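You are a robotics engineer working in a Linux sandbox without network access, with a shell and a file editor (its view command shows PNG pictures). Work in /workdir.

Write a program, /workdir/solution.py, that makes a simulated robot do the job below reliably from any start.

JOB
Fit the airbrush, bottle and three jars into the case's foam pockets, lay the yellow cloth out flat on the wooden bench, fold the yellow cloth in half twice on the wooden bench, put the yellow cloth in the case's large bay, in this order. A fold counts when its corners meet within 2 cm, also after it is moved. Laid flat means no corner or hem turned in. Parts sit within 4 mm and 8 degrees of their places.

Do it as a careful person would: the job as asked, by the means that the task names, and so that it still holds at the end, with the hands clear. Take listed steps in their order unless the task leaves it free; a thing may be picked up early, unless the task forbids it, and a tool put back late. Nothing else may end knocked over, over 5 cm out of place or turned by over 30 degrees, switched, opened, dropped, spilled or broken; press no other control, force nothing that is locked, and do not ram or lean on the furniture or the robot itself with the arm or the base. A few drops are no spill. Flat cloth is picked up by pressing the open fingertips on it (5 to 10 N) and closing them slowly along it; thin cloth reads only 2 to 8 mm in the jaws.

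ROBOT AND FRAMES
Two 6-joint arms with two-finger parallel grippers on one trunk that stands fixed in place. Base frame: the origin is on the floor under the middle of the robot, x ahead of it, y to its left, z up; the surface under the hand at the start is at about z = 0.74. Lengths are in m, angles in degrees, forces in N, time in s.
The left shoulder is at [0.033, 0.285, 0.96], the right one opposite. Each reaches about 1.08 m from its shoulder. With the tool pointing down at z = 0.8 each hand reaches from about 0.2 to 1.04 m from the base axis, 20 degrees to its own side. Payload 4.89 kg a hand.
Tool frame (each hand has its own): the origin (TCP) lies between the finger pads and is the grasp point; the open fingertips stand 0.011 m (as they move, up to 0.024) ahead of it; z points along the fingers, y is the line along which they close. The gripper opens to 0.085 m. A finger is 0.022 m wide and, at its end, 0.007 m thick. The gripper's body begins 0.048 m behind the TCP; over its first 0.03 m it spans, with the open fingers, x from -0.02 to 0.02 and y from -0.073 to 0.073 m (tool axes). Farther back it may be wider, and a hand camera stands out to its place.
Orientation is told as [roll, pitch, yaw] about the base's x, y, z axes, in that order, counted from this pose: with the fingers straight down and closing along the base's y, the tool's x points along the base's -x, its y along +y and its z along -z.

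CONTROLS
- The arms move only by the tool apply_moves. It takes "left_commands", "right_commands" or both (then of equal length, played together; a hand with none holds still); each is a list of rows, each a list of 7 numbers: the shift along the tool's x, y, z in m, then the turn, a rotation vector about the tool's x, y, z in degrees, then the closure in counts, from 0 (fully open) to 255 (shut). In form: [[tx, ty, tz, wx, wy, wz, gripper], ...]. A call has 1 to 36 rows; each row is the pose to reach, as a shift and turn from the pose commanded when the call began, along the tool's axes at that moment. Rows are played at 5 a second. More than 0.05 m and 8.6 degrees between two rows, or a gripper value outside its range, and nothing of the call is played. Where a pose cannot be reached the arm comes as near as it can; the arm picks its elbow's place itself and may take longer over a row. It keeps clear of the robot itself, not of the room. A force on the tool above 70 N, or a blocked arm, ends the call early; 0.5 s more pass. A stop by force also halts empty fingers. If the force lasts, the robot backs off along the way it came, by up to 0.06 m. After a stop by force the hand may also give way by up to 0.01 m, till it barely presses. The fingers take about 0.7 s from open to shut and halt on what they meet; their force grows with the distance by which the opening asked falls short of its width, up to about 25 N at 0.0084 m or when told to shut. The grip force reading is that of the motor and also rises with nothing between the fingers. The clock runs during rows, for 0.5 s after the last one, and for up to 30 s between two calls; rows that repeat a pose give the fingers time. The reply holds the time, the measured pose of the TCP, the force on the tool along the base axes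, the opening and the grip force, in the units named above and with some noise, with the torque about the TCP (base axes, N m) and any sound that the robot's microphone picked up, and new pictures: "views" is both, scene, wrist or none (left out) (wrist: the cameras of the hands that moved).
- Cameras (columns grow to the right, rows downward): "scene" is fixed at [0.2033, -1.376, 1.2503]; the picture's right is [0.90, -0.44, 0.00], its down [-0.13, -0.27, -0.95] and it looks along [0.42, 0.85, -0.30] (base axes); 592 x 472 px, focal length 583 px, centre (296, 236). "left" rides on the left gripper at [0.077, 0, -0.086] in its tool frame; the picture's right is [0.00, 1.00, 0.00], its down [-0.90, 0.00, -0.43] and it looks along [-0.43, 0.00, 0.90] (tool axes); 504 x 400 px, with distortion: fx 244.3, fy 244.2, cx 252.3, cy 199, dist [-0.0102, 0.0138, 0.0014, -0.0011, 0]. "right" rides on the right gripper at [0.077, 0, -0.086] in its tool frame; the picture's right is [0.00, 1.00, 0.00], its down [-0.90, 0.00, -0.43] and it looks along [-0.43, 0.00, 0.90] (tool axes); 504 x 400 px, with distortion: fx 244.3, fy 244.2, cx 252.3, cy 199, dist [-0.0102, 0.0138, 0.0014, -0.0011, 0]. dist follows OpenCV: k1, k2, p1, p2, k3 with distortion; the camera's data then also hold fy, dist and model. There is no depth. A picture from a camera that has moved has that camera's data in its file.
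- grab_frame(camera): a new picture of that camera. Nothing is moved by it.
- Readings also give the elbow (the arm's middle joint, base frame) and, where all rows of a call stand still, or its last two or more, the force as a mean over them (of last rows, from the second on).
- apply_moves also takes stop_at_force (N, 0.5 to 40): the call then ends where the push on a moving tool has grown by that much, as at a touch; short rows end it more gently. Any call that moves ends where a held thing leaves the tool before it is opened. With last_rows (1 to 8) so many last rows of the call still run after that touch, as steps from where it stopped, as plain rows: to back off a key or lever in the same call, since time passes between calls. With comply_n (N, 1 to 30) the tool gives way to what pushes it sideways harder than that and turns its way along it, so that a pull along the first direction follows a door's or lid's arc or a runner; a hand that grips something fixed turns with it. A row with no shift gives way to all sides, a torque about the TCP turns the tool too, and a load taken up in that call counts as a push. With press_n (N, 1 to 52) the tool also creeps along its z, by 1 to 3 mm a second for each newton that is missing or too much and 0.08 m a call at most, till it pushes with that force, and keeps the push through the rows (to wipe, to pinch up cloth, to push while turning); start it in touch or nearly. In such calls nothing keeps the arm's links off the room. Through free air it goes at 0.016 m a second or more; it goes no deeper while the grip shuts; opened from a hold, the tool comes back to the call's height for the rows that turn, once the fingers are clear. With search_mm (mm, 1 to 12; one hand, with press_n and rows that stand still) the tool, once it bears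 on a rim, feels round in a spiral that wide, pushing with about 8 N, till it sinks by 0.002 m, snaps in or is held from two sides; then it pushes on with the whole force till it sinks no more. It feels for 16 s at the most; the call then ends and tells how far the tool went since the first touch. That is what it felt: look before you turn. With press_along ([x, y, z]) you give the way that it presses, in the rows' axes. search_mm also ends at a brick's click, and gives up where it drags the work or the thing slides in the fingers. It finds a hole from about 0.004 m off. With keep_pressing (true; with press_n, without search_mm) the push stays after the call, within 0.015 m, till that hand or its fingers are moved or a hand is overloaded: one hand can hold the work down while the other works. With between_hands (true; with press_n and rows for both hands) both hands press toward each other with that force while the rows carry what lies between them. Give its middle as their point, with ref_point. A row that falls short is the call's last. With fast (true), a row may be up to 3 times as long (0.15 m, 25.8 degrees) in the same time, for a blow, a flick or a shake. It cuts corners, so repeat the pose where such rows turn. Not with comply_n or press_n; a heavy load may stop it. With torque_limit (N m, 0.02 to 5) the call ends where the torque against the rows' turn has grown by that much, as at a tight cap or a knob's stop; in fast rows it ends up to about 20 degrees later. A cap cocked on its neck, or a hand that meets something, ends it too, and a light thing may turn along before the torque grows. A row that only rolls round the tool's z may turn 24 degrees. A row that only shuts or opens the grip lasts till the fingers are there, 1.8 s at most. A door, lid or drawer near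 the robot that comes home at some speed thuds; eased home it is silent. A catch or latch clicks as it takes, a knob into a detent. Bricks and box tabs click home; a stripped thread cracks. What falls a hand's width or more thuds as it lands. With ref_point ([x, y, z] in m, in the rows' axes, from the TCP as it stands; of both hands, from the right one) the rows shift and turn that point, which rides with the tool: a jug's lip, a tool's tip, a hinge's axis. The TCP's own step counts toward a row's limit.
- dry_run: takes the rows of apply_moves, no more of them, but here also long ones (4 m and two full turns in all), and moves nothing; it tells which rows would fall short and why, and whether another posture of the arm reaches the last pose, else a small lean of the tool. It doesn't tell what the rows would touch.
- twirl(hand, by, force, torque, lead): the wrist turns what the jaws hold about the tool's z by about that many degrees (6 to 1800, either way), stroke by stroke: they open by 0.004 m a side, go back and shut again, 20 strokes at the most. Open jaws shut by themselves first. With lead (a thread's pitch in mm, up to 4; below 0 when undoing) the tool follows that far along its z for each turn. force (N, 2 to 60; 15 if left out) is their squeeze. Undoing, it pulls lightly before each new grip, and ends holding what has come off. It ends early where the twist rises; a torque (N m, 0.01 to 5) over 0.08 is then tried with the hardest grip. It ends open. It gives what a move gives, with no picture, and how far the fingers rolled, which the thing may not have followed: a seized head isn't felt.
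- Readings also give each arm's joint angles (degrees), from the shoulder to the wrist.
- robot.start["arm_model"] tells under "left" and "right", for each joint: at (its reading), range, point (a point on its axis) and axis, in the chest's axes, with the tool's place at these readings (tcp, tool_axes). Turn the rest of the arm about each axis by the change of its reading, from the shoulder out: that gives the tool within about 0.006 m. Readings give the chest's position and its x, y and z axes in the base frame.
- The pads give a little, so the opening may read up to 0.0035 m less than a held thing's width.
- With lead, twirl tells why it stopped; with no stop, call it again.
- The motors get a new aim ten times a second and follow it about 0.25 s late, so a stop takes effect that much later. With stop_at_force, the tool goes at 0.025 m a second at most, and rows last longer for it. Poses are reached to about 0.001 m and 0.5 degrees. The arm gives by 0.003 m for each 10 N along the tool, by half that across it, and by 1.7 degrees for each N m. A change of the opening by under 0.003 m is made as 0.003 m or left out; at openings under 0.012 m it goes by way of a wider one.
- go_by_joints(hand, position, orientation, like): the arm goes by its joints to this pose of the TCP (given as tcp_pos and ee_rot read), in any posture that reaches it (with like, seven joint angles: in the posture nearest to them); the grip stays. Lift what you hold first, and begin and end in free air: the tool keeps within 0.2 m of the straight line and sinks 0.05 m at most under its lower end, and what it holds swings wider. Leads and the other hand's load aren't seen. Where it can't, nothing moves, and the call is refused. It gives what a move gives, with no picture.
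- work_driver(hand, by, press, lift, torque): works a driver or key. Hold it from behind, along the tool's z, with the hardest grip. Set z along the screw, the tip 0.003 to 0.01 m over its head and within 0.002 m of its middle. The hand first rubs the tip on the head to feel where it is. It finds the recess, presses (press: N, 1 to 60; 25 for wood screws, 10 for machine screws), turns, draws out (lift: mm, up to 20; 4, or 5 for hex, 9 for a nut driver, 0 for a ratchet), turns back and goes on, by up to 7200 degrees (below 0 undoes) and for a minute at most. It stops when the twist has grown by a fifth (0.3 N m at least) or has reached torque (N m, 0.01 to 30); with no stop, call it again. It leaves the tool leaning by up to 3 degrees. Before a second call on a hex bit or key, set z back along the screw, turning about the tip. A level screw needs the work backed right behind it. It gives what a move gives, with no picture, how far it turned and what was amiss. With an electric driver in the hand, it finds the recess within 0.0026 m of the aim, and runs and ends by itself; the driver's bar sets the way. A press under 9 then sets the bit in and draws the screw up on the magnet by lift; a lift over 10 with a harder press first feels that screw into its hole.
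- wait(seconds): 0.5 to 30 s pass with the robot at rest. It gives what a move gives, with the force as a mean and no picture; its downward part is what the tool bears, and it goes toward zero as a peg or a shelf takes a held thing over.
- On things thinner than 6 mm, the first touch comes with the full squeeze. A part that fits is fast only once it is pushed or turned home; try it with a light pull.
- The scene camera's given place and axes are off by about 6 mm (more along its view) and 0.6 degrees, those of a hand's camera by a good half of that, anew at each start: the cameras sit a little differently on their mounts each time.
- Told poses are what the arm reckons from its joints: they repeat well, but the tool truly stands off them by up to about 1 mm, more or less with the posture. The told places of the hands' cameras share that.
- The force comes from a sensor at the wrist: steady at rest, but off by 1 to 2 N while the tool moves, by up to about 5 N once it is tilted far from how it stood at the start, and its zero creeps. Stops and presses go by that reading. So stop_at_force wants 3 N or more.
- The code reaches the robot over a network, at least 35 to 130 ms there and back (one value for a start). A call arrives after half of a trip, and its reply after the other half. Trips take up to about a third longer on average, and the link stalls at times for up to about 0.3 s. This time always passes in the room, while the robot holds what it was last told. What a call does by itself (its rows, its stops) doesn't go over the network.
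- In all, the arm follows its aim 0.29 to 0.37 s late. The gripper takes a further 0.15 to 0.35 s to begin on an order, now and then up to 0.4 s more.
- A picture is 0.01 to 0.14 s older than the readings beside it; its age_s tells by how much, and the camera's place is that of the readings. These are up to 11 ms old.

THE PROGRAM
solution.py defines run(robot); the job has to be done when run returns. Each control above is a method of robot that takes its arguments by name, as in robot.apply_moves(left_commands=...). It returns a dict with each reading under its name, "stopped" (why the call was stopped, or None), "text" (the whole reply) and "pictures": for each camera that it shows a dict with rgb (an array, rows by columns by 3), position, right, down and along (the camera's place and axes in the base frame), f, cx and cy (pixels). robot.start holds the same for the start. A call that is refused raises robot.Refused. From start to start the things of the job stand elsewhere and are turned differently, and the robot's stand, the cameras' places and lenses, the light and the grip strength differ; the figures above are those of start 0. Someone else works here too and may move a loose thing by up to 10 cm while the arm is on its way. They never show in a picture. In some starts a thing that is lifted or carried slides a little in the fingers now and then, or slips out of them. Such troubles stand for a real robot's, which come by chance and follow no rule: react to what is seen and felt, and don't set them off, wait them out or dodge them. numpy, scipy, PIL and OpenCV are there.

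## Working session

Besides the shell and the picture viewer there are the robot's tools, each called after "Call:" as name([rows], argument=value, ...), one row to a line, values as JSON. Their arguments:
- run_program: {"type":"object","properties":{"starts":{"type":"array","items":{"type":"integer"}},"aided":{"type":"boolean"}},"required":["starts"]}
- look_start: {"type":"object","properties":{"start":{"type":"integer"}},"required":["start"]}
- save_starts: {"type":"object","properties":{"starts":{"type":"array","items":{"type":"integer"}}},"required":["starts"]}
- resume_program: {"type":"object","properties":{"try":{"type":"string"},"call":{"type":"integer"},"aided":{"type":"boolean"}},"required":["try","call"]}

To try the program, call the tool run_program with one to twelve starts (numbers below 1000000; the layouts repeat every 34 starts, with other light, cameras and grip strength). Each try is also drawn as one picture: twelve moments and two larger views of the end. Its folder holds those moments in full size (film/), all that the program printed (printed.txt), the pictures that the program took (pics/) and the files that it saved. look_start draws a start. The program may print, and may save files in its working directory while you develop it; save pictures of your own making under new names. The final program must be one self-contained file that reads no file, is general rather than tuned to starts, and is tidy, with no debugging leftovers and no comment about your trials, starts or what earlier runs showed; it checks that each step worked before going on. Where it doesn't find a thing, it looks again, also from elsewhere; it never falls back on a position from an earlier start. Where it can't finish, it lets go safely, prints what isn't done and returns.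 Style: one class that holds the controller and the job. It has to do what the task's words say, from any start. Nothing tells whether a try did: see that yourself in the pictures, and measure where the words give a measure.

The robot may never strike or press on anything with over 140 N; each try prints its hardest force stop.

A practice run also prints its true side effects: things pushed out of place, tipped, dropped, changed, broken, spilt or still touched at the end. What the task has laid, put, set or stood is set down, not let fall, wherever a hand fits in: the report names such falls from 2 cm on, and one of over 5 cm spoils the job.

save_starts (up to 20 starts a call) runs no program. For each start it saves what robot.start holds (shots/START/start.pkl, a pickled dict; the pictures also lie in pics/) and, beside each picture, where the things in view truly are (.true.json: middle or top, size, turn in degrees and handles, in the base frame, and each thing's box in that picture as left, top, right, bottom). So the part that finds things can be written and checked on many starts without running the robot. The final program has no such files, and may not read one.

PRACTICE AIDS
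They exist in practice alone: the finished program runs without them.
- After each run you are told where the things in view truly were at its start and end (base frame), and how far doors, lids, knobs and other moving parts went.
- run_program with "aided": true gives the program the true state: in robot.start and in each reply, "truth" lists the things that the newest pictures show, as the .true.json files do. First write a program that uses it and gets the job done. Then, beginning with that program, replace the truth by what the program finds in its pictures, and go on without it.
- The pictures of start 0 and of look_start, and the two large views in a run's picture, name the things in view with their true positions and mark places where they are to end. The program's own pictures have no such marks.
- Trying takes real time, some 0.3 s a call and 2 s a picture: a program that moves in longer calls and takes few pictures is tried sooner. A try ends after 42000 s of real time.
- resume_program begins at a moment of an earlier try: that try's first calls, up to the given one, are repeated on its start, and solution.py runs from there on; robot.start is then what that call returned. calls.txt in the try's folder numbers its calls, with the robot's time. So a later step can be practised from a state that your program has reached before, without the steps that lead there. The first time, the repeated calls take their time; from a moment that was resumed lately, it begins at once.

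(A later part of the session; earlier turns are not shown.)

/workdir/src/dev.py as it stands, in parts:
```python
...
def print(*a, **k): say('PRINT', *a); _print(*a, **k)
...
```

```bash
cd /workdir; cat src/50_pack.py; cat tools/dryall.sh tools/dry2.py
```

```text
    # ------------------------------------------------------------------ packing the parts

    def place_of(self, index):
        """A part as it would sit in one of the pockets."""
        kind, place = PLACES[index]
        p, R = placed(self.case, (place, np.eye(3)))
        return Record(kind=kind, p=p, R=R)

    def packed_parts(self):
        return [self.place_of(index) for index in self.packed]

    def stands_empty(self, index, views):
        """Whether a pocket's orange floor shows."""
        place = self.place_of(index)
        floor = at_height(place.p, self.top + POCKET_FLOOR) + (np.linspace(-0.05, 0.05, 21)[:, None] * place.R[:, 0] if index == 0 else 0.007 * RING)
        shares = [sample(tinted(view, "orange") * view.seen, project(view, floor)).mean() for view in views]
        return max(shares) > 0.35

    def sits(self, part, index):
        """Whether a part is where one of the pockets would hold it."""
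        place, axis = self.place_of(index), 0 if part.kind is AIRBRUSH else 2
        off = middle_of(part) - middle_of(place)
        return (part.kind is place.kind and norm(off[:2]) < 0.0045 and -0.008 < off[2] < 0.006
                and degrees_between(part.R[:, axis], place.R[:, axis]) < 7)

    def misfit(self, index, views):
        """The part that lies on a pocket without sitting in it; or None."""
        place = self.place_of(index)
        if place.kind is AIRBRUSH:
            starts = [(place.p + 0.007 * UP, place.R @ turn(toward(way), 9)) for way in range(0, 360, 90)]
            fits = [refine_part(AIRBRUSH, views, *start) for start in [(place.p, place.R)] + starts]
            part = max(fits, key=lambda fit: fit.score + 0.04 * (fit is fits[0]))
            if part.score > 0.55:
                return None if self.sits(part, index) else self.grounded(part, views)
        near = lambda p: outside(part_box(place), p) < 0.04
        return next((part for part in self.loose_parts(views, near) if outside(part_box(part), place.p) < 0.015), None)

    def loose_parts(self, views, wanted):
        """The parts that the views show outside the pockets."""
        on_bench = lambda p: self.bench.near < p[0] < self.bench.far and self.bench.right < p[1] < self.bench.left + 0.02
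        on_foam = lambda p: outside(case_boxes(self.case)[1], p) < 0.02 and wanted(p)
        found = [Record(**{**vars(part), "kind": JAR}) for part in find_parts(JAR_ON_FOAM, views, self.top, on_foam) if part.score > 0.7]
        found = distinct(found + [part for kind in KINDS for part in find_parts(kind, views, self.top, lambda p: on_bench(p) and wanted(p))])
        doubtful = lambda part: part.score < 0.7 and any(outside(part_box(other), middle_of(part)) < 0.008 for other in self.packed_parts())
        return [self.grounded(part, views) for part in found
                if not doubtful(part) and not any(self.sits(part, index) for index in range(len(PLACES)))]

    def ground(self, points, margin=0.0):
        """The height of what things rest on at the points."""
        under = [box for name, box in self.boxes.items() if name == "board"] + case_boxes(self.case)[:2]
        return np.max([np.where(outside(box, points) < margin, box.top, self.top) for box in under], axis=0)

    def grounded(self, part, views):
        """A part as it was found, put on what it rests on where it is about there; steady if it lies true on that."""
        kind, p, R = part.kind, part.p, part.R
        flat = kind is AIRBRUSH or lying(part)
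        feet = p + np.array([[-0.04, 0, 0], [0.02, 0, 0]]) @ R.T if kind is AIRBRUSH else middle_of(part)[None]
        ground, tilt = self.ground(feet).max(), degrees_between(R[:, 2], UP)
        over = middle_of(part)[2] - ground - (kind.radius if flat else kind.length / 2)
        steady = min(tilt, abs(tilt - 90)) < (20 if kind is AIRBRUSH else 8) and over < 0.005
        if steady:
            R = turn(UP, heading(R[:, 2])) @ turn([0, 1, 0], 90) if lying(part) else turn(UP, heading(R[:, 0]))
            p = middle_of(part) - over * UP - (kind is not AIRBRUSH) * kind.length / 2 * R[:, 2]
        return Record(kind=kind, p=p, R=R, score=part.score, views=views, steady=steady and self.ground(feet, -0.004).min() == ground)

    def search_parts(self, round_number):
        """Looks for the loose parts all over the bench; later rounds also look from nearer by and into the case."""
        views = self.survey()
        if self.case is None:
            raise Trouble("the case isn't to be seen")
        self.packed = {index for index in range(len(PLACES)) if not self.stands_empty(index, views)}
        if round_number:
            shift = 0.04 * (round_number % 3 - 1)
            views = self.sweep([(x + shift, left, left - 0.5) for x, left in itertools.product((0.36, 0.5, 0.64, 0.78), (0.5, 0.25))], 0.22)
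        self.parts = self.loose_parts(views, lambda p: round_number > 0 or outside(self.boxes["case"], p) > 0)

    def inspect(self, point):
        """Looks closely at a place and notes the parts round it; gives those."""
        top = max([box.top for box in map(part_box, self.parts) if outside(box, point) < 0.02], default=self.top)
        views = self.close_up(point, max(top + 0.065, self.top + 0.13))
        found = self.loose_parts(views, lambda p: norm((p - point)[:2]) < 0.13)
        self.parts = distinct(found + [part for part in self.parts if norm((middle_of(part) - point)[:2]) > 0.05])
        return [part for part in found if any(part is kept for kept in self.parts)]

    def obstacles(self, but):
        """Boxes for all that fingers must keep off, but for one part."""
        parts = [part for part in self.parts if part is not but] + self.packed_parts()
        at_home = but.kind is AIRBRUSH and norm((but.p - self.place_of(0).p)[:2]) < 0.008
        return ([box for name, box in self.boxes.items() if name == "board"] + [part_box(part) for part in parts],
                [] if at_home else case_boxes(self.case))

    def hand_room(self, hand, pose, opening, boxes):
        """Clearance of an arm and its fingers; height over a thing counts fourfold."""
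        gap = min(self.room(hand, *pose), self.apart(self.others_parked({hand: pose})))
        points = pose[0] + finger_points(opening) @ pose[1].T
        return min(gap, 4 * (points[:, 2].min() - self.top),
                   *(np.maximum(outside(box, points), 4 * (points[:, 2] - box.top)).min() for box in boxes))

    def bare(self, points):
        """How far points are from anything but bare wood."""
        return sample(self.bench.bare, ((np.asarray(points) - self.bench.grid[0, 0])[..., 1::-1]) / MAP_STEP)

    def grips_on(self, part):
        """Ways to take a part, the best first: the hand, its pose, the part's pose with it, and the fingers' slant to the part."""
        kind, axis = part.kind, part.R[:, 2]
        if kind is AIRBRUSH:
            choices = [(part.R, 0, behind, flip, 0) for behind in (0.0048, 0.0025) for flip in (0, 180)]
        elif lying(part):
            R = turn(UP, heading(axis)) @ turn([0, 1, 0], degrees_between(axis, UP))
            choices = [(R @ turn(UP, roll), slant, kind.radius * share, flip, min(abs(slant - 45), 25) + 2 * abs(roll))
                       for slant, share, flip, roll in itertools.product((45, 35, 55, 65, 90, 110), (0.5, 0.2), (0, 180), (0, 18, -18))]
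            choices += [(R @ turn(UP, roll), 90, 0.003, flip, 80) for roll in (0, 15, -15, 30, -30) for flip in (90, -90) if kind is JAR]
        else:
            R = turn(np.cross(UP, axis), degrees_between(axis, UP)) if axis[2] < 0.99 else np.eye(3)
            choices = [(R @ turn(UP, yaw), 0, 0.0, 0, 0) for yaw in range(0, 360, 15)]
            choices += [(R @ turn(UP, yaw), 25, 0.002, flip, 60) for yaw in range(0, 360, 30) for flip in (0, 180)]
        boxes, found = sum(self.obstacles(part), []), []
        for hand, (R, slant, behind, flip, cost) in itertools.product(HANDS, choices):
            axes = R @ turn([0, 1, 0], -slant) @ tool(yaw=flip)
            width, place = (kind.length, kind.length / 2 * UP) if flip % 180 else (2 * kind.radius, kind.grip_at)
            grip = backed((part.p + part.R @ place, axes), finger_reach(width) - behind)
            if self.room(hand, *grip) < -0.004:
                continue
            gap = min(self.hand_room(hand, backed(grip, back), width + 0.016, boxes) for back in (0, 0.035, 0.07))
            if gap > -0.004:
                roll = abs(self.posture(hand, *grip).joints[5])
                merit = min(gap, 0.009) + 0.6 * behind - 1e-4 * cost - 1e-5 * roll
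                found.append((merit, Record(hand=hand, pose=grip, held=relative(grip, (part.p, R)), slant=slant, gap=gap, width=width)))
        found = [grip for _, grip in sorted(found, key=lambda entry: -entry[0])]
        return [grip for grip in found if grip.gap > 0.003] or found

    @staticmethod
    def tool_for(held, pose):
        """The tool's pose that puts what it holds at a pose."""
        R = pose[1] @ held[1].T
        return pose[0] - R @ held[0], R

    def carry_way(self, kind, start, end):
        """Waypoints that carry a part just clear of what lies between two poses."""
        line = np.linspace(start[0], end[0], 20)
        boxes = [*self.boxes.values(), *([self.heap] if self.heap else []), *map(part_box, self.parts + self.packed_parts())]
        tops = [box.top for box in boxes if outside(box, line).min() < max(0.07, 0.7 * kind.length) and outside(box, start[0]) > -0.1]
        height = max(max(tops, default=self.top) + 0.015 + kind.hang, start[0][2] + 0.025, end[0][2] + 0.04)
        return [(at_height(p, height), R) for p, R in (start, end)]

    def can_carry(self, kind, hand, start, end):
        way = [start] + self.carry_way(kind, start, end)
        legs = self.between(hand, way[1], way[2])[0]
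        rows = {hand: [legs(t) for t in np.linspace(0, 1, 12)], OTHER[hand]: [self.park(OTHER[hand])] * 12}
        return self.leeway(rows) > 0.004

    def pocket_for(self, part, grips):
        """A grip and an empty pocket that the part can go to straight away, with its turn there; or None."""
        kind = part.kind
        if lying(part) or not part.steady:
            return None
        yaws = (0,) if kind is AIRBRUSH else (0, 180, 20, -20, 160, -160)
        for grip, index, yaw in itertools.product(grips, range(len(PLACES)), yaws):
            if PLACES[index][0] is kind and index not in self.packed and not grip.slant:
                place = self.place_of(index)
                end = self.tool_for(grip.held, (place.p, place.R @ turn(UP, yaw)))
                if (self.hand_room(grip.hand, end, grip.width + 0.012, self.obstacles(part)[0]) > 0.004
                        and self.room(grip.hand, *lifted(end, 0.12), margin=6.0) > 0.01 and self.can_carry(kind, grip.hand, grip.pose, end)):
                    return grip, index, yaw
        return None

    def spot_for(self, part, grips):
        """A grip, and the part's pose on bare wood that both hands reach: standing if it can be stood. Or None."""
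        kind, grid = part.kind, self.bench_grid(0.02)
        grid = grid[self.within_reach("left", grid, 0.36, 0.86) & self.within_reach("right", grid, 0.36, 0.86)]
        boxes = sum(self.obstacles(part), [])
        for grip in [grip for grip in grips if grip.slant < 90][:5] + [grip for grip in grips if grip.slant >= 90][:5]:
            goals = []
            for yaw in range(0, 360, 30):
                R = turn(UP, yaw) @ turn([0, 1, 0], 90 * (grip.slant >= 90))
                height = kind.radius if kind is AIRBRUSH or grip.slant >= 90 else 0.0
                ends = np.array([-0.065, 0, 0.065])[:, None] * R[:, 0] if kind is AIRBRUSH else np.array([0, kind.length])[:, None] * R[:, 2]
                under = grid[:, None] + np.vstack([ends, -0.06 * (R @ grip.held[1].T)[:, 2]])
                gap = np.min([self.bare(under) + 0.02 * (np.arange(len(ends) + 1) == len(ends))] + [outside(box, under) for box in boxes], axis=(0, 2))
                merit = np.minimum(gap, 0.075) - 0.03 * np.linalg.norm(grid[:, :2] - [0.55, 0], axis=1) - 0.02 * R[0, 2]
                goals += [(merit[k], (grid[k] + height * UP, R)) for k in np.argsort(-merit)[:24:2] if gap[k] > kind.radius + 0.012]
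            for _, goal in sorted(goals, key=lambda entry: -entry[0])[:80]:
                end = self.tool_for(grip.held, goal)
                if (min(self.hand_room(grip.hand, backed(end, back), grip.width + 0.016, boxes) for back in (0, 0.05)) > 0.008
                        and self.can_carry(kind, grip.hand, grip.pose, end)):
                    return grip, goal
        return None

    def take(self, part, grip):
        """Closes the jaws on a part, if it is still where it was."""
        kind, hand, self.held_width = part.kind, grip.hand, grip.width
        self.come({hand: backed(grip.pose, 0.07)}, grip.width + 0.016 + np.clip(2 * grip.gap - 0.012, 0, 0.008))
        view = add_marks(self.look(hand))
        seen = refine_part(kind, part.views + [view], part.p, part.R)
        if part_scores(kind, [view], seen.p[None], seen.R)[0] < 0.3:
            raise Trouble(f"the {kind.name} has moved")
        p = grip.pose[0] + (middle_of(seen) - middle_of(part)) * [1, 1, 0]
        if not self.go(hand, p, speed=0.025, stop_at_force=6) and norm(self.pose(hand)[0] - p) > 0.004:
            self.move({hand: [backed(self.pose(hand), 0.06)]}, speed=0.06)
            raise Trouble(f"the fingers met something on the way to the {kind.name}")
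        self.jaws([hand], 0.0, rows=3)
        self.jaws([hand], 0.0)
        if not self.holds(hand):
            self.let_go(hand)
            raise Trouble(f"the jaws missed the {kind.name}")

    def holds(self, hand):
        return -0.007 < self.opening(hand) - self.held_width < 0.004

    def let_go(self, hand):
        self.jaws([hand], max(self.opening(hand), self.held_width) + 0.013, rows=3)
        self.rest()
        self.move({hand: [backed(self.pose(hand), 0.065)]}, speed=0.08)

    def bring(self, hand, kind, end):
        """Carries a held part till the tool is over a pose, and looks."""
        if not self.move({hand: self.carry_way(kind, self.pose(hand), end)}, speed=0.15, turn_speed=36) or not self.holds(hand):
            raise Trouble(f"the {kind.name} was lost on the way")
        return self.look(hand)

    def lower(self, hand, end):
        """Lowers the tool toward a pose, feeling its way over the last stretch; gives how far short it stopped."""
        if self.move({hand: [(at_height(end[0], self.pose(hand)[0][2]), end[1]), lifted(end, 0.022)]}, speed=0.06, turn_speed=20):
            self.move({hand: [lifted(end, -0.006)]}, speed=0.01, stop_at_force=5)
        return self.pose(hand)[0][2] - end[0][2]

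    def set_down(self, part, grip, goal):
        """Sets a held part down on bare wood; False where something is in the way there."""
        end = self.tool_for(grip.held, goal)
        view = self.bring(grip.hand, part.kind, end)
        held = Record(kind=part.kind, p=goal[0] + self.pose(grip.hand)[0] - end[0], R=goal[1])
        hide(view, [body + way for body in part_bodies(held) for way in (0.008 * RING[::6] - 0.005 * UP)])
        pixels = project(view, at_height(goal[0], self.top) + (part.kind.radius + 0.008) * RING)
        seen = sample(view.seen, pixels) > 0.99
        if (sample(tinted(view, "wood") ** 0.3, pixels)[seen] < 0.3).sum() > 4:
            return False
        if self.lower(grip.hand, end) > 0.015:
            return False
        self.let_go(grip.hand)
        self.parts.append(Record(kind=part.kind, p=goal[0], R=goal[1], score=1.0))
        return True

    def fit_in(self, part, grip, index, yaw):
        """Puts a held part into a pocket; False where it doesn't go in."""
        hand, kind = grip.hand, part.kind
        end = lambda: self.tool_for(grip.held, (self.place_of(index).p, self.case[1] @ turn(UP, yaw)))
        for _ in range(2):
            view = self.bring(hand, kind, end())
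            p, R = placed(self.pose(hand), grip.held)
            if not self.check_case([view], [Record(kind=kind, p=p, R=R)]):
                return False
            short = self.lower(hand, end())
            if 0.003 < short < 0.02 and self.holds(hand):
                self.play({hand: [self.pose(hand)] * 3}, press_n=8, search_mm=4)
            if self.pose(hand)[0][2] - end()[0][2] < 0.005 or not self.holds(hand):
                self.let_go(hand)
                return True
        return False

    def check_pockets(self, indices):
        """Looks whether some pockets hold their parts as they should, and takes out a part that sits badly."""
        places = [self.place_of(index) for index in indices]
        views = [add_marks(view) for view in self.close_up(np.mean([place.p for place in places], axis=0), self.top + CLEAR_HEIGHT)]
        if not self.check_case(views):
            raise Trouble("the case has moved")
        self.packed -= {index for index in indices if self.stands_empty(index, views)}
        for index in self.packed & set(indices):
            part = self.misfit(index, views)
            if part:
                self.packed.discard(index)
                self.advance(part)
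                return False
        return self.packed.issuperset(indices)

    def advance(self, part):
        """Takes a part one step on: into its pocket, or else to where it is better to be had. False if it is hemmed in."""
        grips = self.grips_on(part)
        plan = self.pocket_for(part, grips) or self.spot_for(part, grips)
        if not plan:
            return False
        grip, into_pocket = plan[0], len(plan) == 3
        self.take(part, grip)
        self.parts = [other for other in self.parts if other is not part]
        origin = self.pose(grip.hand)
        if not (self.fit_in if into_pocket else self.set_down)(part, *plan):
            self.bring(grip.hand, part.kind, origin)
            self.lower(grip.hand, origin)
            self.let_go(grip.hand)
            raise Trouble(f"the {part.kind.name} couldn't be put where it was to go")
        if into_pocket:
            self.packed.add(plan[1])
            self.check_pockets([plan[1]])
        return True

    def pack(self):
        """Fits all parts into their pockets."""
        searches, put_off, stale = 0, [], True
        for _ in range(PACK_STEPS):
            missing = [kind for index, (kind, _) in enumerate(PLACES) if index not in self.packed]
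            due = [part for kind in missing for part in sorted(self.parts, key=lambda part: -part.score) if part.kind is kind]
            try:
                if stale or (missing and not due):
                    if searches > 4:
                        break
                    searches, stale = searches + 1, False
                    self.search_parts(searches - 1)
                elif not missing:
                    if self.check_pockets(range(len(PLACES))):
                        return
                else:
                    part = min(due, key=lambda part: sum(norm(middle_of(part) - p) < 0.03 for p in put_off) - (part.score == 1))
                    put_off.append(middle_of(part))
                    found = [new for new in self.inspect(put_off[-1]) if new.kind is part.kind and norm((middle_of(new) - put_off[-1])[:2]) < 0.05]
                    if found and self.advance(found[0]):
                        searches, put_off = 0, []
                    stale = not found and part.score > 0.6
            except Trouble as trouble:
                print("trying again:", trouble)
                self.put_down()
                stale = True
        raise Trouble("not every part is in its pocket")


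#!/bin/bash
cd /workdir; (timeout 280 python3 tools/dry2.py 0 1 2 3 4 5 6 7 8 9 10 11 > /tmp/o1 2>&1 & timeout 280 python3 tools/dry2.py 12 13 14 15 16 17 18 19 20 21 22 23 > /tmp/o2 2>&1; wait); cat /tmp/o1 /tmp/o2 | cut -c1-300 | head -40
"""Plans the whole cloth job on a kinematic stand-in with made-up cloth shapes."""
exec(open('/workdir/tools/lib.py').read()); from fake import Fake; import time,traceback
def poly_shape(C):
    C=np.array(C)*[1,1,0]; rim=along_lines(np.stack([C,np.roll(C,-1,0)],1),.0016)[0]
    g=np.stack(np.mgrid[0:1.3:SHAPE_STEP,-.7:.7:SHAPE_STEP,0:1],-1)[:,:,0]; m=np.zeros(g.shape[:2],np.uint8)
    cv2.fillPoly(m,[np.int32((C[:,:2]+[0,.7])/SHAPE_STEP)[:,::-1]],1); m=m>0
    return Record(rim=rim,sure=np.ones(len(rim),bool),inner=g[m],middle=g[m].mean(0),area=m.sum()*SHAPE_STEP**2,shade=lambda p:0*p[...,0])
def rect_at(mid,yaw,l,w): return mid+np.array([(1,1,0),(-1,1,0),(-1,-1,0),(1,-1,0)])*[l/2,w/2,0]@turn(UP,yaw).T
hanging_tip=lambda v,r:Record(length=.41,grip=np.array([-.07,-.01,.388]),along=toward(85),miss=0)
ROT=float(os.environ.get('ROT',0)); AGAIN=int(os.environ.get('AGAIN',0))
yellow=lambda v:np.ones(5000,bool)
class Dry(Job):
    def __init__(s,n):
        super().__init__(Fake(n)); T=things(n); get=lambda k:[o for o in T if o['name']==k][0]; b=get('wooden bench')['top']
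        s.bench=Record(near=b[0]-.395,far=b[0]+.395,left=b[1]+.595,right=b[1]-.595); o=get('airbrush case')
        s.case=at_height(o['centre'],.74),turn(UP,o['yaw']); s.boxes['case']=box_at(o['centre'],o['yaw'],CASE_SIZE,.7715)
        o=get('airbrush board'); s.boxes['board']=box_at(o['centre'],o['yaw'],BOARD_SIZE,.748); s.boxes['shirt']=box_at([b[0]+.11,b[1]+.387],0,[.25,.26],.792,.1)
        s.homes={k:x.middle for k,x in s.boxes.items()}; s.packed=set(range(5)); s.cloth_at=at_height(get('yellow cloth')['centre'],.74)
        s.C=s.cloth_at+.08*RING; s.out=[]; s.n=0; s.bad=[]; s.state=0
    def survey(s): pass
    def check_case(s,*a): return True
    def tug(s,sh,side):
        m=s.cloth_at; ok=super().tug(sh,side); s.out.append(f"tug{int(ok)}"+f"/{1000*norm(s.cloth_at-m):.0f}"*ok)
        if ok: s.C=rect_at(s.cloth_at,heading(side.inward),.335,.335); s.out.append(f'free {1000*s.free(np.array(poly_shape(s.C).rim)).min():.0f}')
        return ok
    def scoop(s,*a): super().scoop(*a); return True
    def fold_again(s,sh,sp):
        b=bounds(sh); r=super().fold_again(sh,sp); s.out.append('turn %s'%(r and round(heading(-r[1]))))
        if r: s.C=rect_at(b.middle-.0835*r[1],heading(r[1]),.168,.168)
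        return r
    def stow(s,sh,sp):
        p=s.plan_stow(bounds(sh),sp); r=super().stow(sh,sp); s.out.append('stow '+str(p and (list(p.stands)[0][0],round(heading(p.frame[:,0])),round(wrap(heading(p.out)-heading(s.case[1][:,0]))))))
        if r: s.C=rect_at(s.cloth_at,heading(r[1]),.168,.168)
        return r
    def look(s,c): return Record(origin=np.zeros(3),axes=np.eye(3),seen=True)
    def see_cloth(s,*a,**k):
        hand,(pose,)=s.over(s.cloth_at,s.top+(a[0] if a else .41),(-.01,)); s.come({hand:pose},FULL_OPENING); return poly_shape(s.C)
    def push(s,name,away): m=s.boxes[name].middle; super().push(name,away); s.out.append('P'+name[0])
    def drag(s,lay):
        super().drag(lay); f=sys._getframe(1).f_code.co_name; o=toward(lay.out); a=toward(lay.out+90); back=lay.end-lay.depth*o
        s.out.append(f"{f[:4]}{len(lay.hold)}:{lay.out:.0f}/{lay.swing:.0f}{'L'*(lay.lean>0)} {1000*getattr(lay,'gap',0):.0f}")
        if f=='open_out': s.C=[lay.end+.233*a,lay.end-.233*a,lay.end-.233*o]
        if f=='spread':
            s.n+=1; s.C=rect_at(lay.end+(-.24+.15)*o,lay.out+ROT,.29,.333)
            if s.n==1 and AGAIN: C=s.C; s.C=[c for i in range(4) for c in ([C[i]] if i!=2 else [C[i]+.1*unit(C[i-1]-C[i]),C[i]+.1*unit(C[(i+1)%4]-C[i])])]
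        if f=='fold_once': s.C=rect_at(back+.0825*o,lay.out,.167,.335)
    def play(s,poses,closures=None,**o):
        lee=s.leeway(poses)
        n='/'.join(sys._getframe(k).f_code.co_name for k in(2,3,4))
        if lee<.003 and 'push' not in n: s.bad.append((n,round(lee,3)))
        return super().play(poses,closures,**o)
import signal
def boom(*a): raise TimeoutError('too long')
signal.signal(signal.SIGALRM,boom)
for n in map(int,sys.argv[1:]):
    j=Dry(n); t=time.process_time(); signal.alarm(int(os.environ.get('T',30)))
    try: j.make_room(); j.put_cloth_away()
    except Exception as e: print('  !!',repr(e)[:80],[f.name for f in traceback.extract_tb(e.__traceback__)][2:8])
    print(n,round(j.reading['clock']),'cpu',round(time.process_time()-t),' | '.join(j.out)[:330],str(j.bad)[:120],flush=True)
```

```bash
cd /workdir; sed -n 296,362p runs/025_start42/dev.txt | cut -c1-260 | grep -v "  look"; ls runs/025_start42
```

```text
CASE True [ 0.4676 -0.1617  0.74  ] 10.667185809756477 [2.6 0.3] -0.3
EMPTY 3
EMPTY 4
SEARCH 0 ['jar 0.68 at [0.541 0.237 0.756] tilt 90 err [-0.3  0.1  0. ] true tilt 90', 'jar 0.68 at [0.677 0.084 0.763] tilt 0 err [3.  0.2 0. ] true tilt 0']
   [327 539/1114] l [0.6007, 0.2368, 0.8897] [-0.3, -0.1, -0.3] w=0.0851 F=[0.5, -0.1, 0.5] | r [0.4014, -0.5613, 1.0199] [0.2, -0.1, 20.3] w=0.0851 F=[0.5, 0.2, -0.6] move hurry lee 0.110 
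   [328 541/1116] l [0.6011, 0.237, 0.8704] [0.2, -0.2, 0.2] w=0.0851 F=[0.4, -0.3, 0.6] move come lee 0.135 
   [331 544/1121] l [0.5, 0.2375, 0.8702] [0.3, 0.1, 0.2] w=0.0851 F=[0.6, 0.0, 0.3] move close_up lee 0.140 
INSPECT [0.541 0.237 0.756] ['jar 0.83 at [0.542 0.237 0.756] tilt 90 err [0.6 0.2 0. ] true tilt 90']
TAKE jar 0.83 at [0.542 0.237 0.756] tilt 90 err [0.6 0.2 0. ] true tilt 90 left slant 45 gap 0.015
   [334 548/1129] l [0.4999, 0.2374, 0.8901] [0.3, 0.2, 0.2] w=0.0851 F=[0.3, -0.1, 0.2] move rise lee 0.170 
   [335 550/1133] l [0.5457, 0.1798, 0.8903] [-0.2, 44.8, -86.4] w=0.0563 F=[-0.7, 0.4, -0.3] | r [0.4, -0.5603, 1.0201] [0.2, 0.0, 19.8] w=0.0851 F=[0.6, -0.2, -0.7] move hurry lee 0.155 
   [336 552/1135] l [0.5459, 0.1804, 0.816] [-0.2, 44.7, -86.3] w=0.0563 F=[-0.6, 0.7, 0.0] move come lee 0.091 
   [339 558/1147] l [0.5415, 0.2306, 0.7674] [-0.2, 44.7, -86.3] w=0.0563 F=[-0.6, 0.1, -0.5] move go lee 0.041 
   [340 560/1154] l [0.5415, 0.2305, 0.7677] [-0.1, 44.8, -86.3] w=0.0312 F=[-0.1, 0.2, 0.6] jaws take lee 0.042 
   [341 561/1156] l [0.5415, 0.2305, 0.7677] [-0.1, 44.8, -86.3] w=0.0312 F=[0.0, 0.0, 0.1] jaws take lee 0.042 
TOOK 0.0312
   [342 563/1161] l [0.545, 0.222, 0.8772] [5.7, 44.7, -78.1] w=0.0092 F=[-0.9, 0.9, -0.4] move bring lee 0.057 stopped in row 6 (left hand): the held thing left the tool; the comman
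PRINT trying again: the jar was lost on the way
   [343 564/1166] l [0.5451, 0.2219, 0.8769] [5.8, 44.7, -78.1] w=0.0 F=[-1.0, 0.9, -0.7] move put_down lee 0.148 
   [344 568/1174] l [0.5456, 0.2216, 0.8108] [5.7, 44.8, -78.1] w=0.0 F=[-0.3, 0.4, 0.9] move put_down lee 0.039 stopped in row 16 (left hand): the force on the tool changed by as muc
   [345 570/1185] l [0.5451, 0.2217, 0.8116] [5.8, 44.9, -78.1] w=0.0249 F=[0.1, 0.5, 2.5] jaws put_down lee 0.082 
   [346 571/1189] l [0.5445, 0.2222, 0.889] [5.8, 44.8, -78.1] w=0.0253 F=[-0.6, 0.2, -0.7] move rise lee 0.095 
   [347 574/1192] l [0.4001, 0.3597, 1.0704] [-0.1, 0.0, 0.0] w=0.0851 F=[0.4, -0.6, 0.3] | r [0.3998, -0.1601, 1.0696] [-0.4, -0.2, 0.1] w=0.0851 F=[0.4, -0.1, -1.1] move hurry lee 0.116 
   [352 578/1202] l [0.5606, 0.3006, 1.07] [-0.1, 0.1, -0.1] w=0.0851 F=[0.0, -0.2, 0.0] | r [0.5597, -0.2408, 1.0688] [0.4, 0.1, -0.4] w=0.0851 F=[-0.3, 0.0, -0.7] move hurry lee 0.120 
   [357 582/1212] l [0.7198, 0.3608, 1.0701] [0.0, -0.2, 0.3] w=0.0851 F=[0.1, -0.4, 0.6] | r [0.7204, -0.1598, 1.0696] [-0.2, 0.1, 0.1] w=0.0851 F=[-0.5, 0.0, -1.0] move hurry lee 0.102 
CASE True [ 0.4677 -0.1616  0.74  ] 10.69572669374618 [2.7 0.4] -0.3
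EMPTY 3
EMPTY 4
   [362 589/1225] l [0.3601, 0.479, 0.9602] [-0.2, 0.1, -0.2] w=0.0851 F=[0.5, -0.7, 0.7] | r [0.3599, 0.0008, 0.9613] [0.2, 0.1, 0.1] w=0.0851 F=[0.6, 0.0, -0.8] move hurry lee 0.054 
   [367 593/1233] l [0.3594, 0.2505, 0.9594] [0.1, -0.2, -0.2] w=0.0851 F=[0.3, -0.2, 0.1] | r [0.3596, -0.2503, 0.9606] [0.0, 0.2, 0.1] w=0.0851 F=[0.3, 0.4, -0.4] move hurry lee 0.072 
   [372 597/1240] l [0.4994, 0.48, 0.9604] [0.0, 0.0, 0.3] w=0.0851 F=[0.1, -0.4, 0.3] | r [0.5011, -0.0001, 0.96] [-0.2, -0.3, 0.0] w=0.0851 F=[0.4, 0.2, -0.9] move hurry lee 0.026 
   [377 601/1248] l [0.5002, 0.25, 0.9601] [0.2, 0.1, -0.1] w=0.0851 F=[0.2, -0.1, 0.3] | r [0.4994, -0.2502, 0.96] [0.2, 0.0, -0.3] w=0.0851 F=[0.3, 0.0, -1.2] move hurry lee 0.046 
   [382 606/1258] l [0.6395, 0.4795, 0.9591] [0.1, 0.1, -0.1] w=0.0851 F=[0.5, -0.3, 0.1] | r [0.6389, -0.0002, 0.9593] [0.1, 0.3, 0.2] w=0.0851 F=[0.1, -0.2, -0.9] move hurry lee 0.011 
   [387 610/1266] l [0.6411, 0.2495, 0.9613] [-0.1, -0.2, 0.4] w=0.0851 F=[0.8, -0.2, -0.1] | r [0.64, -0.25, 0.961] [-0.2, -0.3, 0.2] w=0.0851 F=[0.0, 0.3, -1.1] move hurry lee 0.033 
   [392 614/1274] l [0.7803, 0.479, 0.9597] [0.0, 0.1, -0.1] w=0.0851 F=[0.2, -0.4, 0.0] | r [0.7811, -0.0004, 0.9594] [0.0, 0.1, -0.3] w=0.0851 F=[0.0, -0.4, -0.2] move hurry lee 0.002 
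   [397 618/1281] l [0.7794, 0.2498, 0.9594] [0.1, 0.1, -0.1] w=0.0851 F=[0.6, 0.0, 0.1] | r [0.7807, -0.2502, 0.9602] [-0.2, 0.1, 0.2] w=0.0851 F=[0.4, 0.1, -1.1] move hurry lee 0.025 
SEARCH 1 ['jar 0.75 at [0.676 0.085 0.763] tilt 0 err [1.9 0.5 0. ] true tilt 0']
   [402 653/1402] l [0.736, 0.0844, 0.8905] [0.1, 0.1, -0.1] w=0.0851 F=[0.3, -0.1, 0.2] | r [0.3984, -0.5587, 1.0195] [0.4, 0.0, 19.7] w=0.0851 F=[0.6, 0.0, -1.4] move hurry lee 0.178 
   [403 655/1404] l [0.736, 0.0842, 0.8702] [0.0, 0.1, -0.1] w=0.0851 F=[0.5, -0.1, 0.7] move come lee 0.162 
   [406 658/1410] l [0.6357, 0.0838, 0.8691] [-0.1, -0.5, 0.4] w=0.0851 F=[1.1, 0.3, 0.3] move close_up lee 0.151 
calls.txt
dev.txt
film.png
log2.pkl
printed.txt
solution.py
```

```bash
cd /workdir; cat > /tmp/a.py <<'E'
import pickle,numpy as np
f=open('/workdir/runs/025_start42/log2.pkl','rb');L=[]
try:
    while 1: L.append(pickle.load(f))
except EOFError: pass
last=None
for i,e in enumerate(L[:175]):
    T=[(np.round(o['centre'],3).tolist(),o.get('tilt')) for o in (e['truth'] or []) if o['name']=='mixing jar' and o['centre'][1]>0.0]
    if T and T!=last: print(i,e['call'],e['tag'][:30],T); last=T
print([ (o['name'],o.get('centre',o.get('top')),o.get('size')) for o in L[3]['truth']])
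E
timeout 60 python3 /tmp/a.py | tail -22 | cut -c1-900
```

```text
0 3 sweep calibrate [([0.533, 0.529, 0.756], 90), ([0.442, 0.455, 0.771], 0), ([0.541, 0.237, 0.756], 90)]
55 199 bring fit_in [([0.533, 0.529, 0.756], 90), ([0.541, 0.237, 0.756], 90)]
61 232 sweep survey [([0.588, 0.217, 0.756], 90), ([0.541, 0.237, 0.756], 90)]
70 262 bring set_down [([0.656, 0.051, 0.858], 90), ([0.541, 0.237, 0.756], 90)]
71 272 close_up inspect [([0.657, 0.045, 0.756], 90), ([0.541, 0.237, 0.756], 90)]
74 286 bring set_down [([0.64, 0.028, 0.804], 1), ([0.541, 0.237, 0.756], 90)]
75 296 close_up inspect [([0.64, 0.029, 0.763], 0), ([0.541, 0.237, 0.756], 90)]
78 314 sweep survey [([0.674, 0.084, 0.763], 0), ([0.541, 0.237, 0.756], 90)]
87 349 sweep survey [([0.674, 0.084, 0.763], 0), ([0.528, 0.215, 0.763], 180)]
112 419 bring fit_in [([0.528, 0.215, 0.763], 180)]
[('airbrush case', [0.465, -0.162, 0.755], [0.24, 0.344, 0.03]), ('airbrush', [0.329, 0.317, 0.753], [0.15, 0.064, 0.016]), ('mixing jar', [0.533, 0.529, 0.756], [0.032, 0.032, 0.046]), ('mixing jar', [0.442, 0.455, 0.771], [0.032, 0.032, 0.046]), ('mixing jar', [0.541, 0.237, 0.756], [0.032, 0.032, 0.046]), ('cleaner bottle', [0.56, 0.375, 0.79], [0.039, 0.039, 0.084]), ('yellow cloth', [0.478, 0.113, 0.765], None), ('wooden bench', [0.645, 0.045, 0.74], [1.19, 0.79]), ("case's large bay", [0.453, -0.097, 0.744], [0.232, 0.204]), ('airbrush board', [0.452, 0.379, 0.744], [0.2, 0.24, 0.008]), ('teal club t-shirt', [0.747, 0.432, 0.784], None)]
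```

```bash
cd /workdir; cat src/09_parts.py
```

```text
def solid(origin, axis, *profile):
    """A body of revolution; each row of the profile gives a height and a radius, in mm, and the colour from there on."""
    axis = np.array(axis, float)
    first = unit(np.cross(axis, [0.3, 0.5, 0.8]))
    return Record(origin=np.array(origin) / 1000, axes=np.column_stack([first, np.cross(axis, first), axis]),
                  profile=np.array([row[:2] for row in profile]) / 1000, colours=[row[2] for row in profile])


JAR = Record(name="jar", mark="dark", mark_at=np.array([0, 0, 0.042]), mark_size=0.024, radius=0.016, length=0.046,
             grip_at=np.array([0, 0, 0.02]), hang=0.048, solids=[
    solid((0, 0, 0), UP, (0, 0, "white"), (0, 13.5, "white"), (3, 16, "white"), (33, 16, "white"), (36, 15.3, "dark"),
          (45.2, 15.3, "dark"), (46, 14.5, "dark"), (46, 0, None))])
BOTTLE = Record(name="bottle", mark="blue", mark_at=np.array([0, 0, 0.078]), mark_size=0.02, radius=0.0195, length=0.084,
                grip_at=np.array([0, 0, 0.036]), hang=0.062, solids=[
    solid((0, 0, 0), UP, (0, 0, "white"), (0, 16.5, "white"), (3, 19.5, "label"), (55, 19.5, "white"), (68.5, 11, "blue"),
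          (83.2, 11, "blue"), (84, 10.2, "blue"), (84, 0, None))])
AIRBRUSH = Record(name="airbrush", mark="red", mark_at=np.array([0.042, 0, 0]), mark_size=0.03, radius=0.007, length=0.15,
                  grip_at=np.array([0.022, 0, 0]), hang=0.032, solids=[
    solid((0, 0, 0), (1, 0, 0), (-75, 0, "chrome"), (-75, 2, "chrome"), (-52, 6.2, "chrome"), (14.5, 6.2, "red"), (35, 5.9, "red"),
          (57, 4.6, "red"), (74, 2.6, "red"), (75, 0, None)),
    solid((-37.3, 0, 0), (0, 1, 0), (6, 3.3, "chrome"), (21, 7.2, "chrome"), (33, 7.2, "chrome"), (33, 0, None)),
    solid((-7.3, 0, 0), (0, -1, 0), (6, 4.8, "chrome"), (16, 4.8, "chrome"), (16, 7, "chrome"), (25.5, 7, "chrome"),
          (25.5, 3.7, "chrome"), (32, 3.7, "chrome"), (32, 0, None))])
KINDS = (AIRBRUSH, BOTTLE, JAR)
# On the dark foam a jar is known by its white body.
JAR_ON_FOAM = Record(**{**vars(JAR), "mark": "white", "mark_at": np.array([0, 0, 0.017]), "mark_size": 0.03})
PLACES = [(AIRBRUSH, np.array([-0.005, -0.1296, POCKET_FLOOR + AIRBRUSH.radius]))] + [
    (JAR if k else BOTTLE, np.array([x, y, POCKET_FLOOR])) for k, (x, y, _) in enumerate(ROUND_POCKETS)]
RING = np.array([toward(a) for a in range(0, 360, 15)])


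def part_outline(kind, eye):
    """The edges of a part that are seen from the eye, by colour: points, and ways that have the colour on their right."""
    found = []
    for body in kind.solids:
        e = body.axes.T @ (eye - body.origin)
        (h, r), runs = body.profile.T, np.diff(body.profile, axis=0)
        bands = runs / np.linalg.norm(runs, axis=1, keepdims=True)
        faces = bands[:, :1] * (RING @ e - r[:-1, None]) - bands[:, 1:] * (e[2] - h[:-1, None]) > 0
        edges = []
        for k, (up, out) in enumerate(bands):
            for end, other, sign in ((k, k - 1, 1), (k + 1, k + 1, -1)):
                if 0 <= other < len(bands):
                    border = body.colours[other] != body.colours[k] and "label" not in (body.colours[other], body.colours[k])
                    ring = RING[faces[k] & (~faces[other] | border)][::1 if r[end] > 0.01 else 2]
                    edges.append((k, r[end] * ring + h[end] * UP, ring[:, [1, 0, 2]] * [-1, 1, 0], sign * (out * ring + up * UP)))
            cosine = (up * r[k] + out * (e[2] - h[k])) / max(up * norm(e[:2]), 1e-9)
            count = int(runs[k, 0] / 0.003)
            if count and abs(cosine) < 1:
                t = (np.arange(count)[:, None] + 0.5) / count
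                for side in (1, -1):
                    ray = toward(heading(e) + side * np.degrees(np.arccos(cosine)))
                    edges.append((k, (r[k] + t * runs[k, 1]) * ray + (h[k] + t * runs[k, 0]) * UP,
                                  np.tile(out * ray + up * UP, (count, 1)), np.tile(out * UP - up * ray, (count, 1))))
        points, ways, inward = (np.vstack([edge[n] for edge in edges]) for n in (1, 2, 3))
        ways *= np.sign((np.cross(points - e, ways) * inward).sum(axis=1, keepdims=True))
        found.append((body.origin + points @ body.axes.T, ways @ body.axes.T,
                      np.concatenate([np.full(len(edge[1]), body.colours[edge[0]], "U6") for edge in edges])))
    points, ways, colours = (np.concatenate(column) for column in zip(*found))
    sight = points[:, None] + np.arange(0.004, 0.08, 0.004)[:, None] * unit(eye - points.mean(axis=0))
    clear = np.ones(len(points), bool)
    for body in kind.solids:
        x, y, z = ((sight - body.origin) @ body.axes).T
        clear &= ~(np.hypot(x, y) < np.interp(z, *body.profile.T, left=0, right=0) - 0.0015).any(axis=0)
    return {colour: (points[clear & (colours == colour)], ways[clear & (colours == colour)]) for colour in np.unique(colours[clear])}


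def add_marks(view):
    """Gives a view, for each of the parts' colours, an image that is high on it, and one that tells where it may be."""
    if not hasattr(view, "marks"):
        red, green, blue = (cv2.GaussianBlur(view.rgb.astype(np.float32), (0, 0), 0.6) / view.exposure).transpose(2, 0, 1)
        grey = tinted(view, "grey") ** 0.3
        pale = 0.7 * green + 1.3 * (view.blue - view.red)
        marks = {"dark": (-1.5 * green, cv2.dilate(grey * (view.light < 0.62), disc(2))), "white": (blue, grey * (view.light > 0.45)),
                 "chrome": (pale, grey), "label": (pale, (view.blue - view.red > 0.15) * 1.0),
                 "blue": (1.3 * (blue - red), tinted(view, "blue") ** 0.3), "red": (1.5 * (red - green), tinted(view, "red") ** 0.3)}
        view.marks = {name: (np.where(view.seen, level, np.nan), likely) for name, (level, likely) in marks.items()}
    return view


def pick(image, pixels):
    """The image's values at the nearest pixels; NaN outside it."""
    column, row = np.moveaxis(np.rint(pixels).astype(int), -1, 0)
    inside = (row >= 0) & (row < image.shape[0]) & (column >= 0) & (column < image.shape[1])
    return np.where(inside, image[row * inside, column * inside], np.nan)


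def part_scores(kind, views, places, R):
    """How well the views show a part, turned as given, at each of several places; 1 at best."""
    sums, counts = {}, {}
    for view in views:
        middle = places.mean(axis=0)
        wide = max(1.5, 0.002 * view.fx / norm(view.origin - middle))
        for colour, (points, ways) in part_outline(kind, R.T @ (view.origin - middle)).items():
            level, likely = view.marks[colour]
            across = wide * edge_normals(view, middle + points @ R.T, ways @ R.T)[1]
            pixels = project(view, places[:, None] + points @ R.T)
            step = pick(level, pixels + across) - pick(level, pixels - across)
            good = np.clip((np.abs(step) if colour == "chrome" else step) / 0.2, -0.5, 1) * pick(likely, pixels + across)
            length = np.linalg.norm(np.cross(ways @ R.T, unit(view.origin - middle)), axis=1) ** 2
            sums[colour] = sums.get(colour, 0) + np.nansum(good * length, axis=1)
            counts[colour] = counts.get(colour, 0) + np.isfinite(good) @ length
    return (sum(sums.values()) / (sum(counts.values()) + 6) + sums.get(kind.mark, 0) / (counts.get(kind.mark, 0) + 3)) / 2


def right_colours(kind, views, p, R):
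    """How well a part's upper faces show their colours in the views, from 0 to 1."""
    tests = {"dark": lambda view: (tinted(view, "grey") > 0.2) & (view.light < 0.62),
             "white": lambda view: (tinted(view, "grey") > 0.05) & (view.light > 0.8),
             "blue": lambda view: tinted(view, "blue") > 0.05, "red": lambda view: view.red > 0.3}
    found = {}
    for body in kind.solids:
        for (h, r), (up, out), colour in zip(body.profile, np.diff(body.profile, axis=0), body.colours):
            normals = (up * RING - out * UP) @ (R @ body.axes).T / np.hypot(up, out)
            if colour in tests and np.hypot(up, out) > 0.006:
                for view, share in itertools.product(views, (0.35, 0.5, 0.65)):
                    points = p + (body.origin + ((r + share * out) * RING + (h + share * up) * UP) @ body.axes.T) @ R.T
                    pixels = project(view, points[(normals[:, 2] > 0.6) & (normals @ unit(view.origin - p) > 0.6)])
                    pixels = pixels[pick(view.seen, pixels) == 1]
                    colours = Record(**{name: pick(getattr(view, name), pixels) for name in ("red", "blue", "light")})
                    found.setdefault(colour, []).extend(tests[colour](colours))
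    return float(np.clip(min([2.5 * np.mean(hits) - 0.6 for hits in found.values() if hits], default=1), 0, 1))


def mark_spots(kind, view, top):
    """Pixels at which a view shows a patch like the part's lid, cap or handle, the most telling first."""
    if kind.mark in ("dark", "white"):
        image = tinted(view, "grey") ** 0.5 * np.clip((0.62 - view.light if kind.mark == "dark" else view.light - 0.7) / 0.25, 0, 1)
    else:
        image = tinted(view, kind.mark)
    size = 0.3 * kind.mark_size * view.fx / (view.origin[2] - top)
    image = (image * view.seen).astype(np.float32)
    blobs = cv2.GaussianBlur(image, (0, 0), 0.7 * size) - cv2.GaussianBlur(image, (0, 0), 2.2 * size)
    peaks = np.argwhere((blobs > 0.08) & (blobs == ndimage.maximum_filter(blobs, int(4 * size) | 1)))
    return peaks[np.argsort(-blobs[tuple(peaks.T)])][:, ::-1].astype(float)


def resting_turns(kind):
    """The ways in which a part may rest, each with the height of its origin over what it rests on."""
    if kind is AIRBRUSH:
        return [(turn(UP, yaw) @ turn([1, 0, 0], roll), kind.radius) for yaw in range(0, 360, 6) for roll in (0, 180)]
    lying = [(turn(UP, yaw) @ turn([0, 1, 0], 90), kind.radius) for yaw in range(0, 360, 10)]
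    return lying + [(np.eye(3), 0.0)]


def refine_part(kind, views, p, R, spread=(0.004, 0.004, 0.004, 2.0)):
    """Fits a part's pose to the edges in the views."""
    centre = kind.mark_at / 2
    for reaches in ((4, 2), (2, 2)):
        outlines = [(view, part_outline(kind, R.T @ (view.origin - p))) for view in views]
        middle, axes = p + R @ centre, R

        def pose(x):
            turned = Rotation.from_rotvec(x[3:], degrees=True).as_matrix() @ axes
            return middle + x[:3] - turned @ centre, turned

        def model(x):
            q, S = pose(x)
            return [(view, view.marks[colour][0], q + points @ S.T, ways @ S.T)
                    for view, outline in outlines for colour, (points, ways) in outline.items()]

        p, R = pose(fit_edges(model, np.zeros(6), [*spread, spread[3], 6.0], reaches, faint=0.05).numbers)
    return Record(kind=kind, p=p, R=R, score=float(part_scores(kind, views, p[None], R)[0]) * right_colours(kind, views, p, R))


def middle_of(part):
    return part.p + part.R[:, 2] * (0 if part.kind is AIRBRUSH else part.kind.length / 2)


def lying(part):
    return part.kind is not AIRBRUSH and part.R[2, 2] < 0.7


def part_box(part):
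    kind, middle = part.kind, middle_of(part)
    if kind is AIRBRUSH:
        return box_at(middle, heading(part.R[:, 0]), (kind.length, 0.066), middle[2] + kind.radius, 0.02)
    if lying(part):
        return box_at(middle, heading(part.R[:, 2]), (kind.length, 2 * kind.radius), middle[2] + kind.radius, 0.005)
    return box_at(middle, 0, (2 * kind.radius,) * 2, middle[2] + kind.length / 2, kind.radius)


def part_bodies(part):
    """A part as convex bodies, a little larger than it is."""
    return [part.p + (body.origin + np.vstack([(r + 0.002) * RING + h * UP for h, r in body.profile]) @ body.axes.T) @ part.R.T
            for body in part.kind.solids]


def find_parts(kind, views, top, wanted):
    """All parts of a kind that the views show at places that are wanted, the surest first."""
    views = [add_marks(view) for view in views]
    around = np.stack(np.mgrid[-3:4, -3:4, 0:1], axis=-1).reshape(-1, 3) * (0.003 if kind is AIRBRUSH else 0.002)
    parts = []
    for view in views:
        spots = [px for px in mark_spots(kind, view, top) if wanted(on_plane(view, px, top + 0.03))][:8]
        for pixel in spots:
            if any(norm(project(view, part.p + part.R @ kind.mark_at) - pixel) < 6 and part.score > 0.6 for part in parts):
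                continue
            guesses = []
            for R, height in resting_turns(kind):
                mark = on_plane(view, pixel, top + 0.004 + height + (R @ kind.mark_at)[2])
                scores = part_scores(kind, [view], mark - R @ kind.mark_at + around, R)
                guesses.append((scores.max(), mark + around[scores.argmax()], R))
            best = None
            for _, mark, R in sorted(guesses, key=lambda guess: -guess[0])[:3] + guesses[-1:]:
                line = (view.origin - mark) / (view.origin[2] - mark[2])
                places = (mark - R @ kind.mark_at + np.arange(-0.004, 0.046, 0.003)[:, None, None] * line + around[::2] / 2).reshape(-1, 3)
                scores = part_scores(kind, views, places, R) - 0.5 * (places[:, 2] - places[:, 2].min())
                if best is None or scores.max() > best[0]:
                    best = (scores.max(), places[scores.argmax()], R)
            if best[0] > 0.25:
                parts.append(refine_part(kind, views, *best[1:]))
    return distinct(parts)


def distinct(parts):
    """The parts that are sure enough and not in the place of a surer one, the surest first."""
    kept = []
    for part in sorted(parts, key=lambda part: -part.score):
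        if part.score > 0.5 and all(outside(part_box(other), middle_of(part)) > 0.008 for other in kept):
            kept.append(part)
    return kept
```

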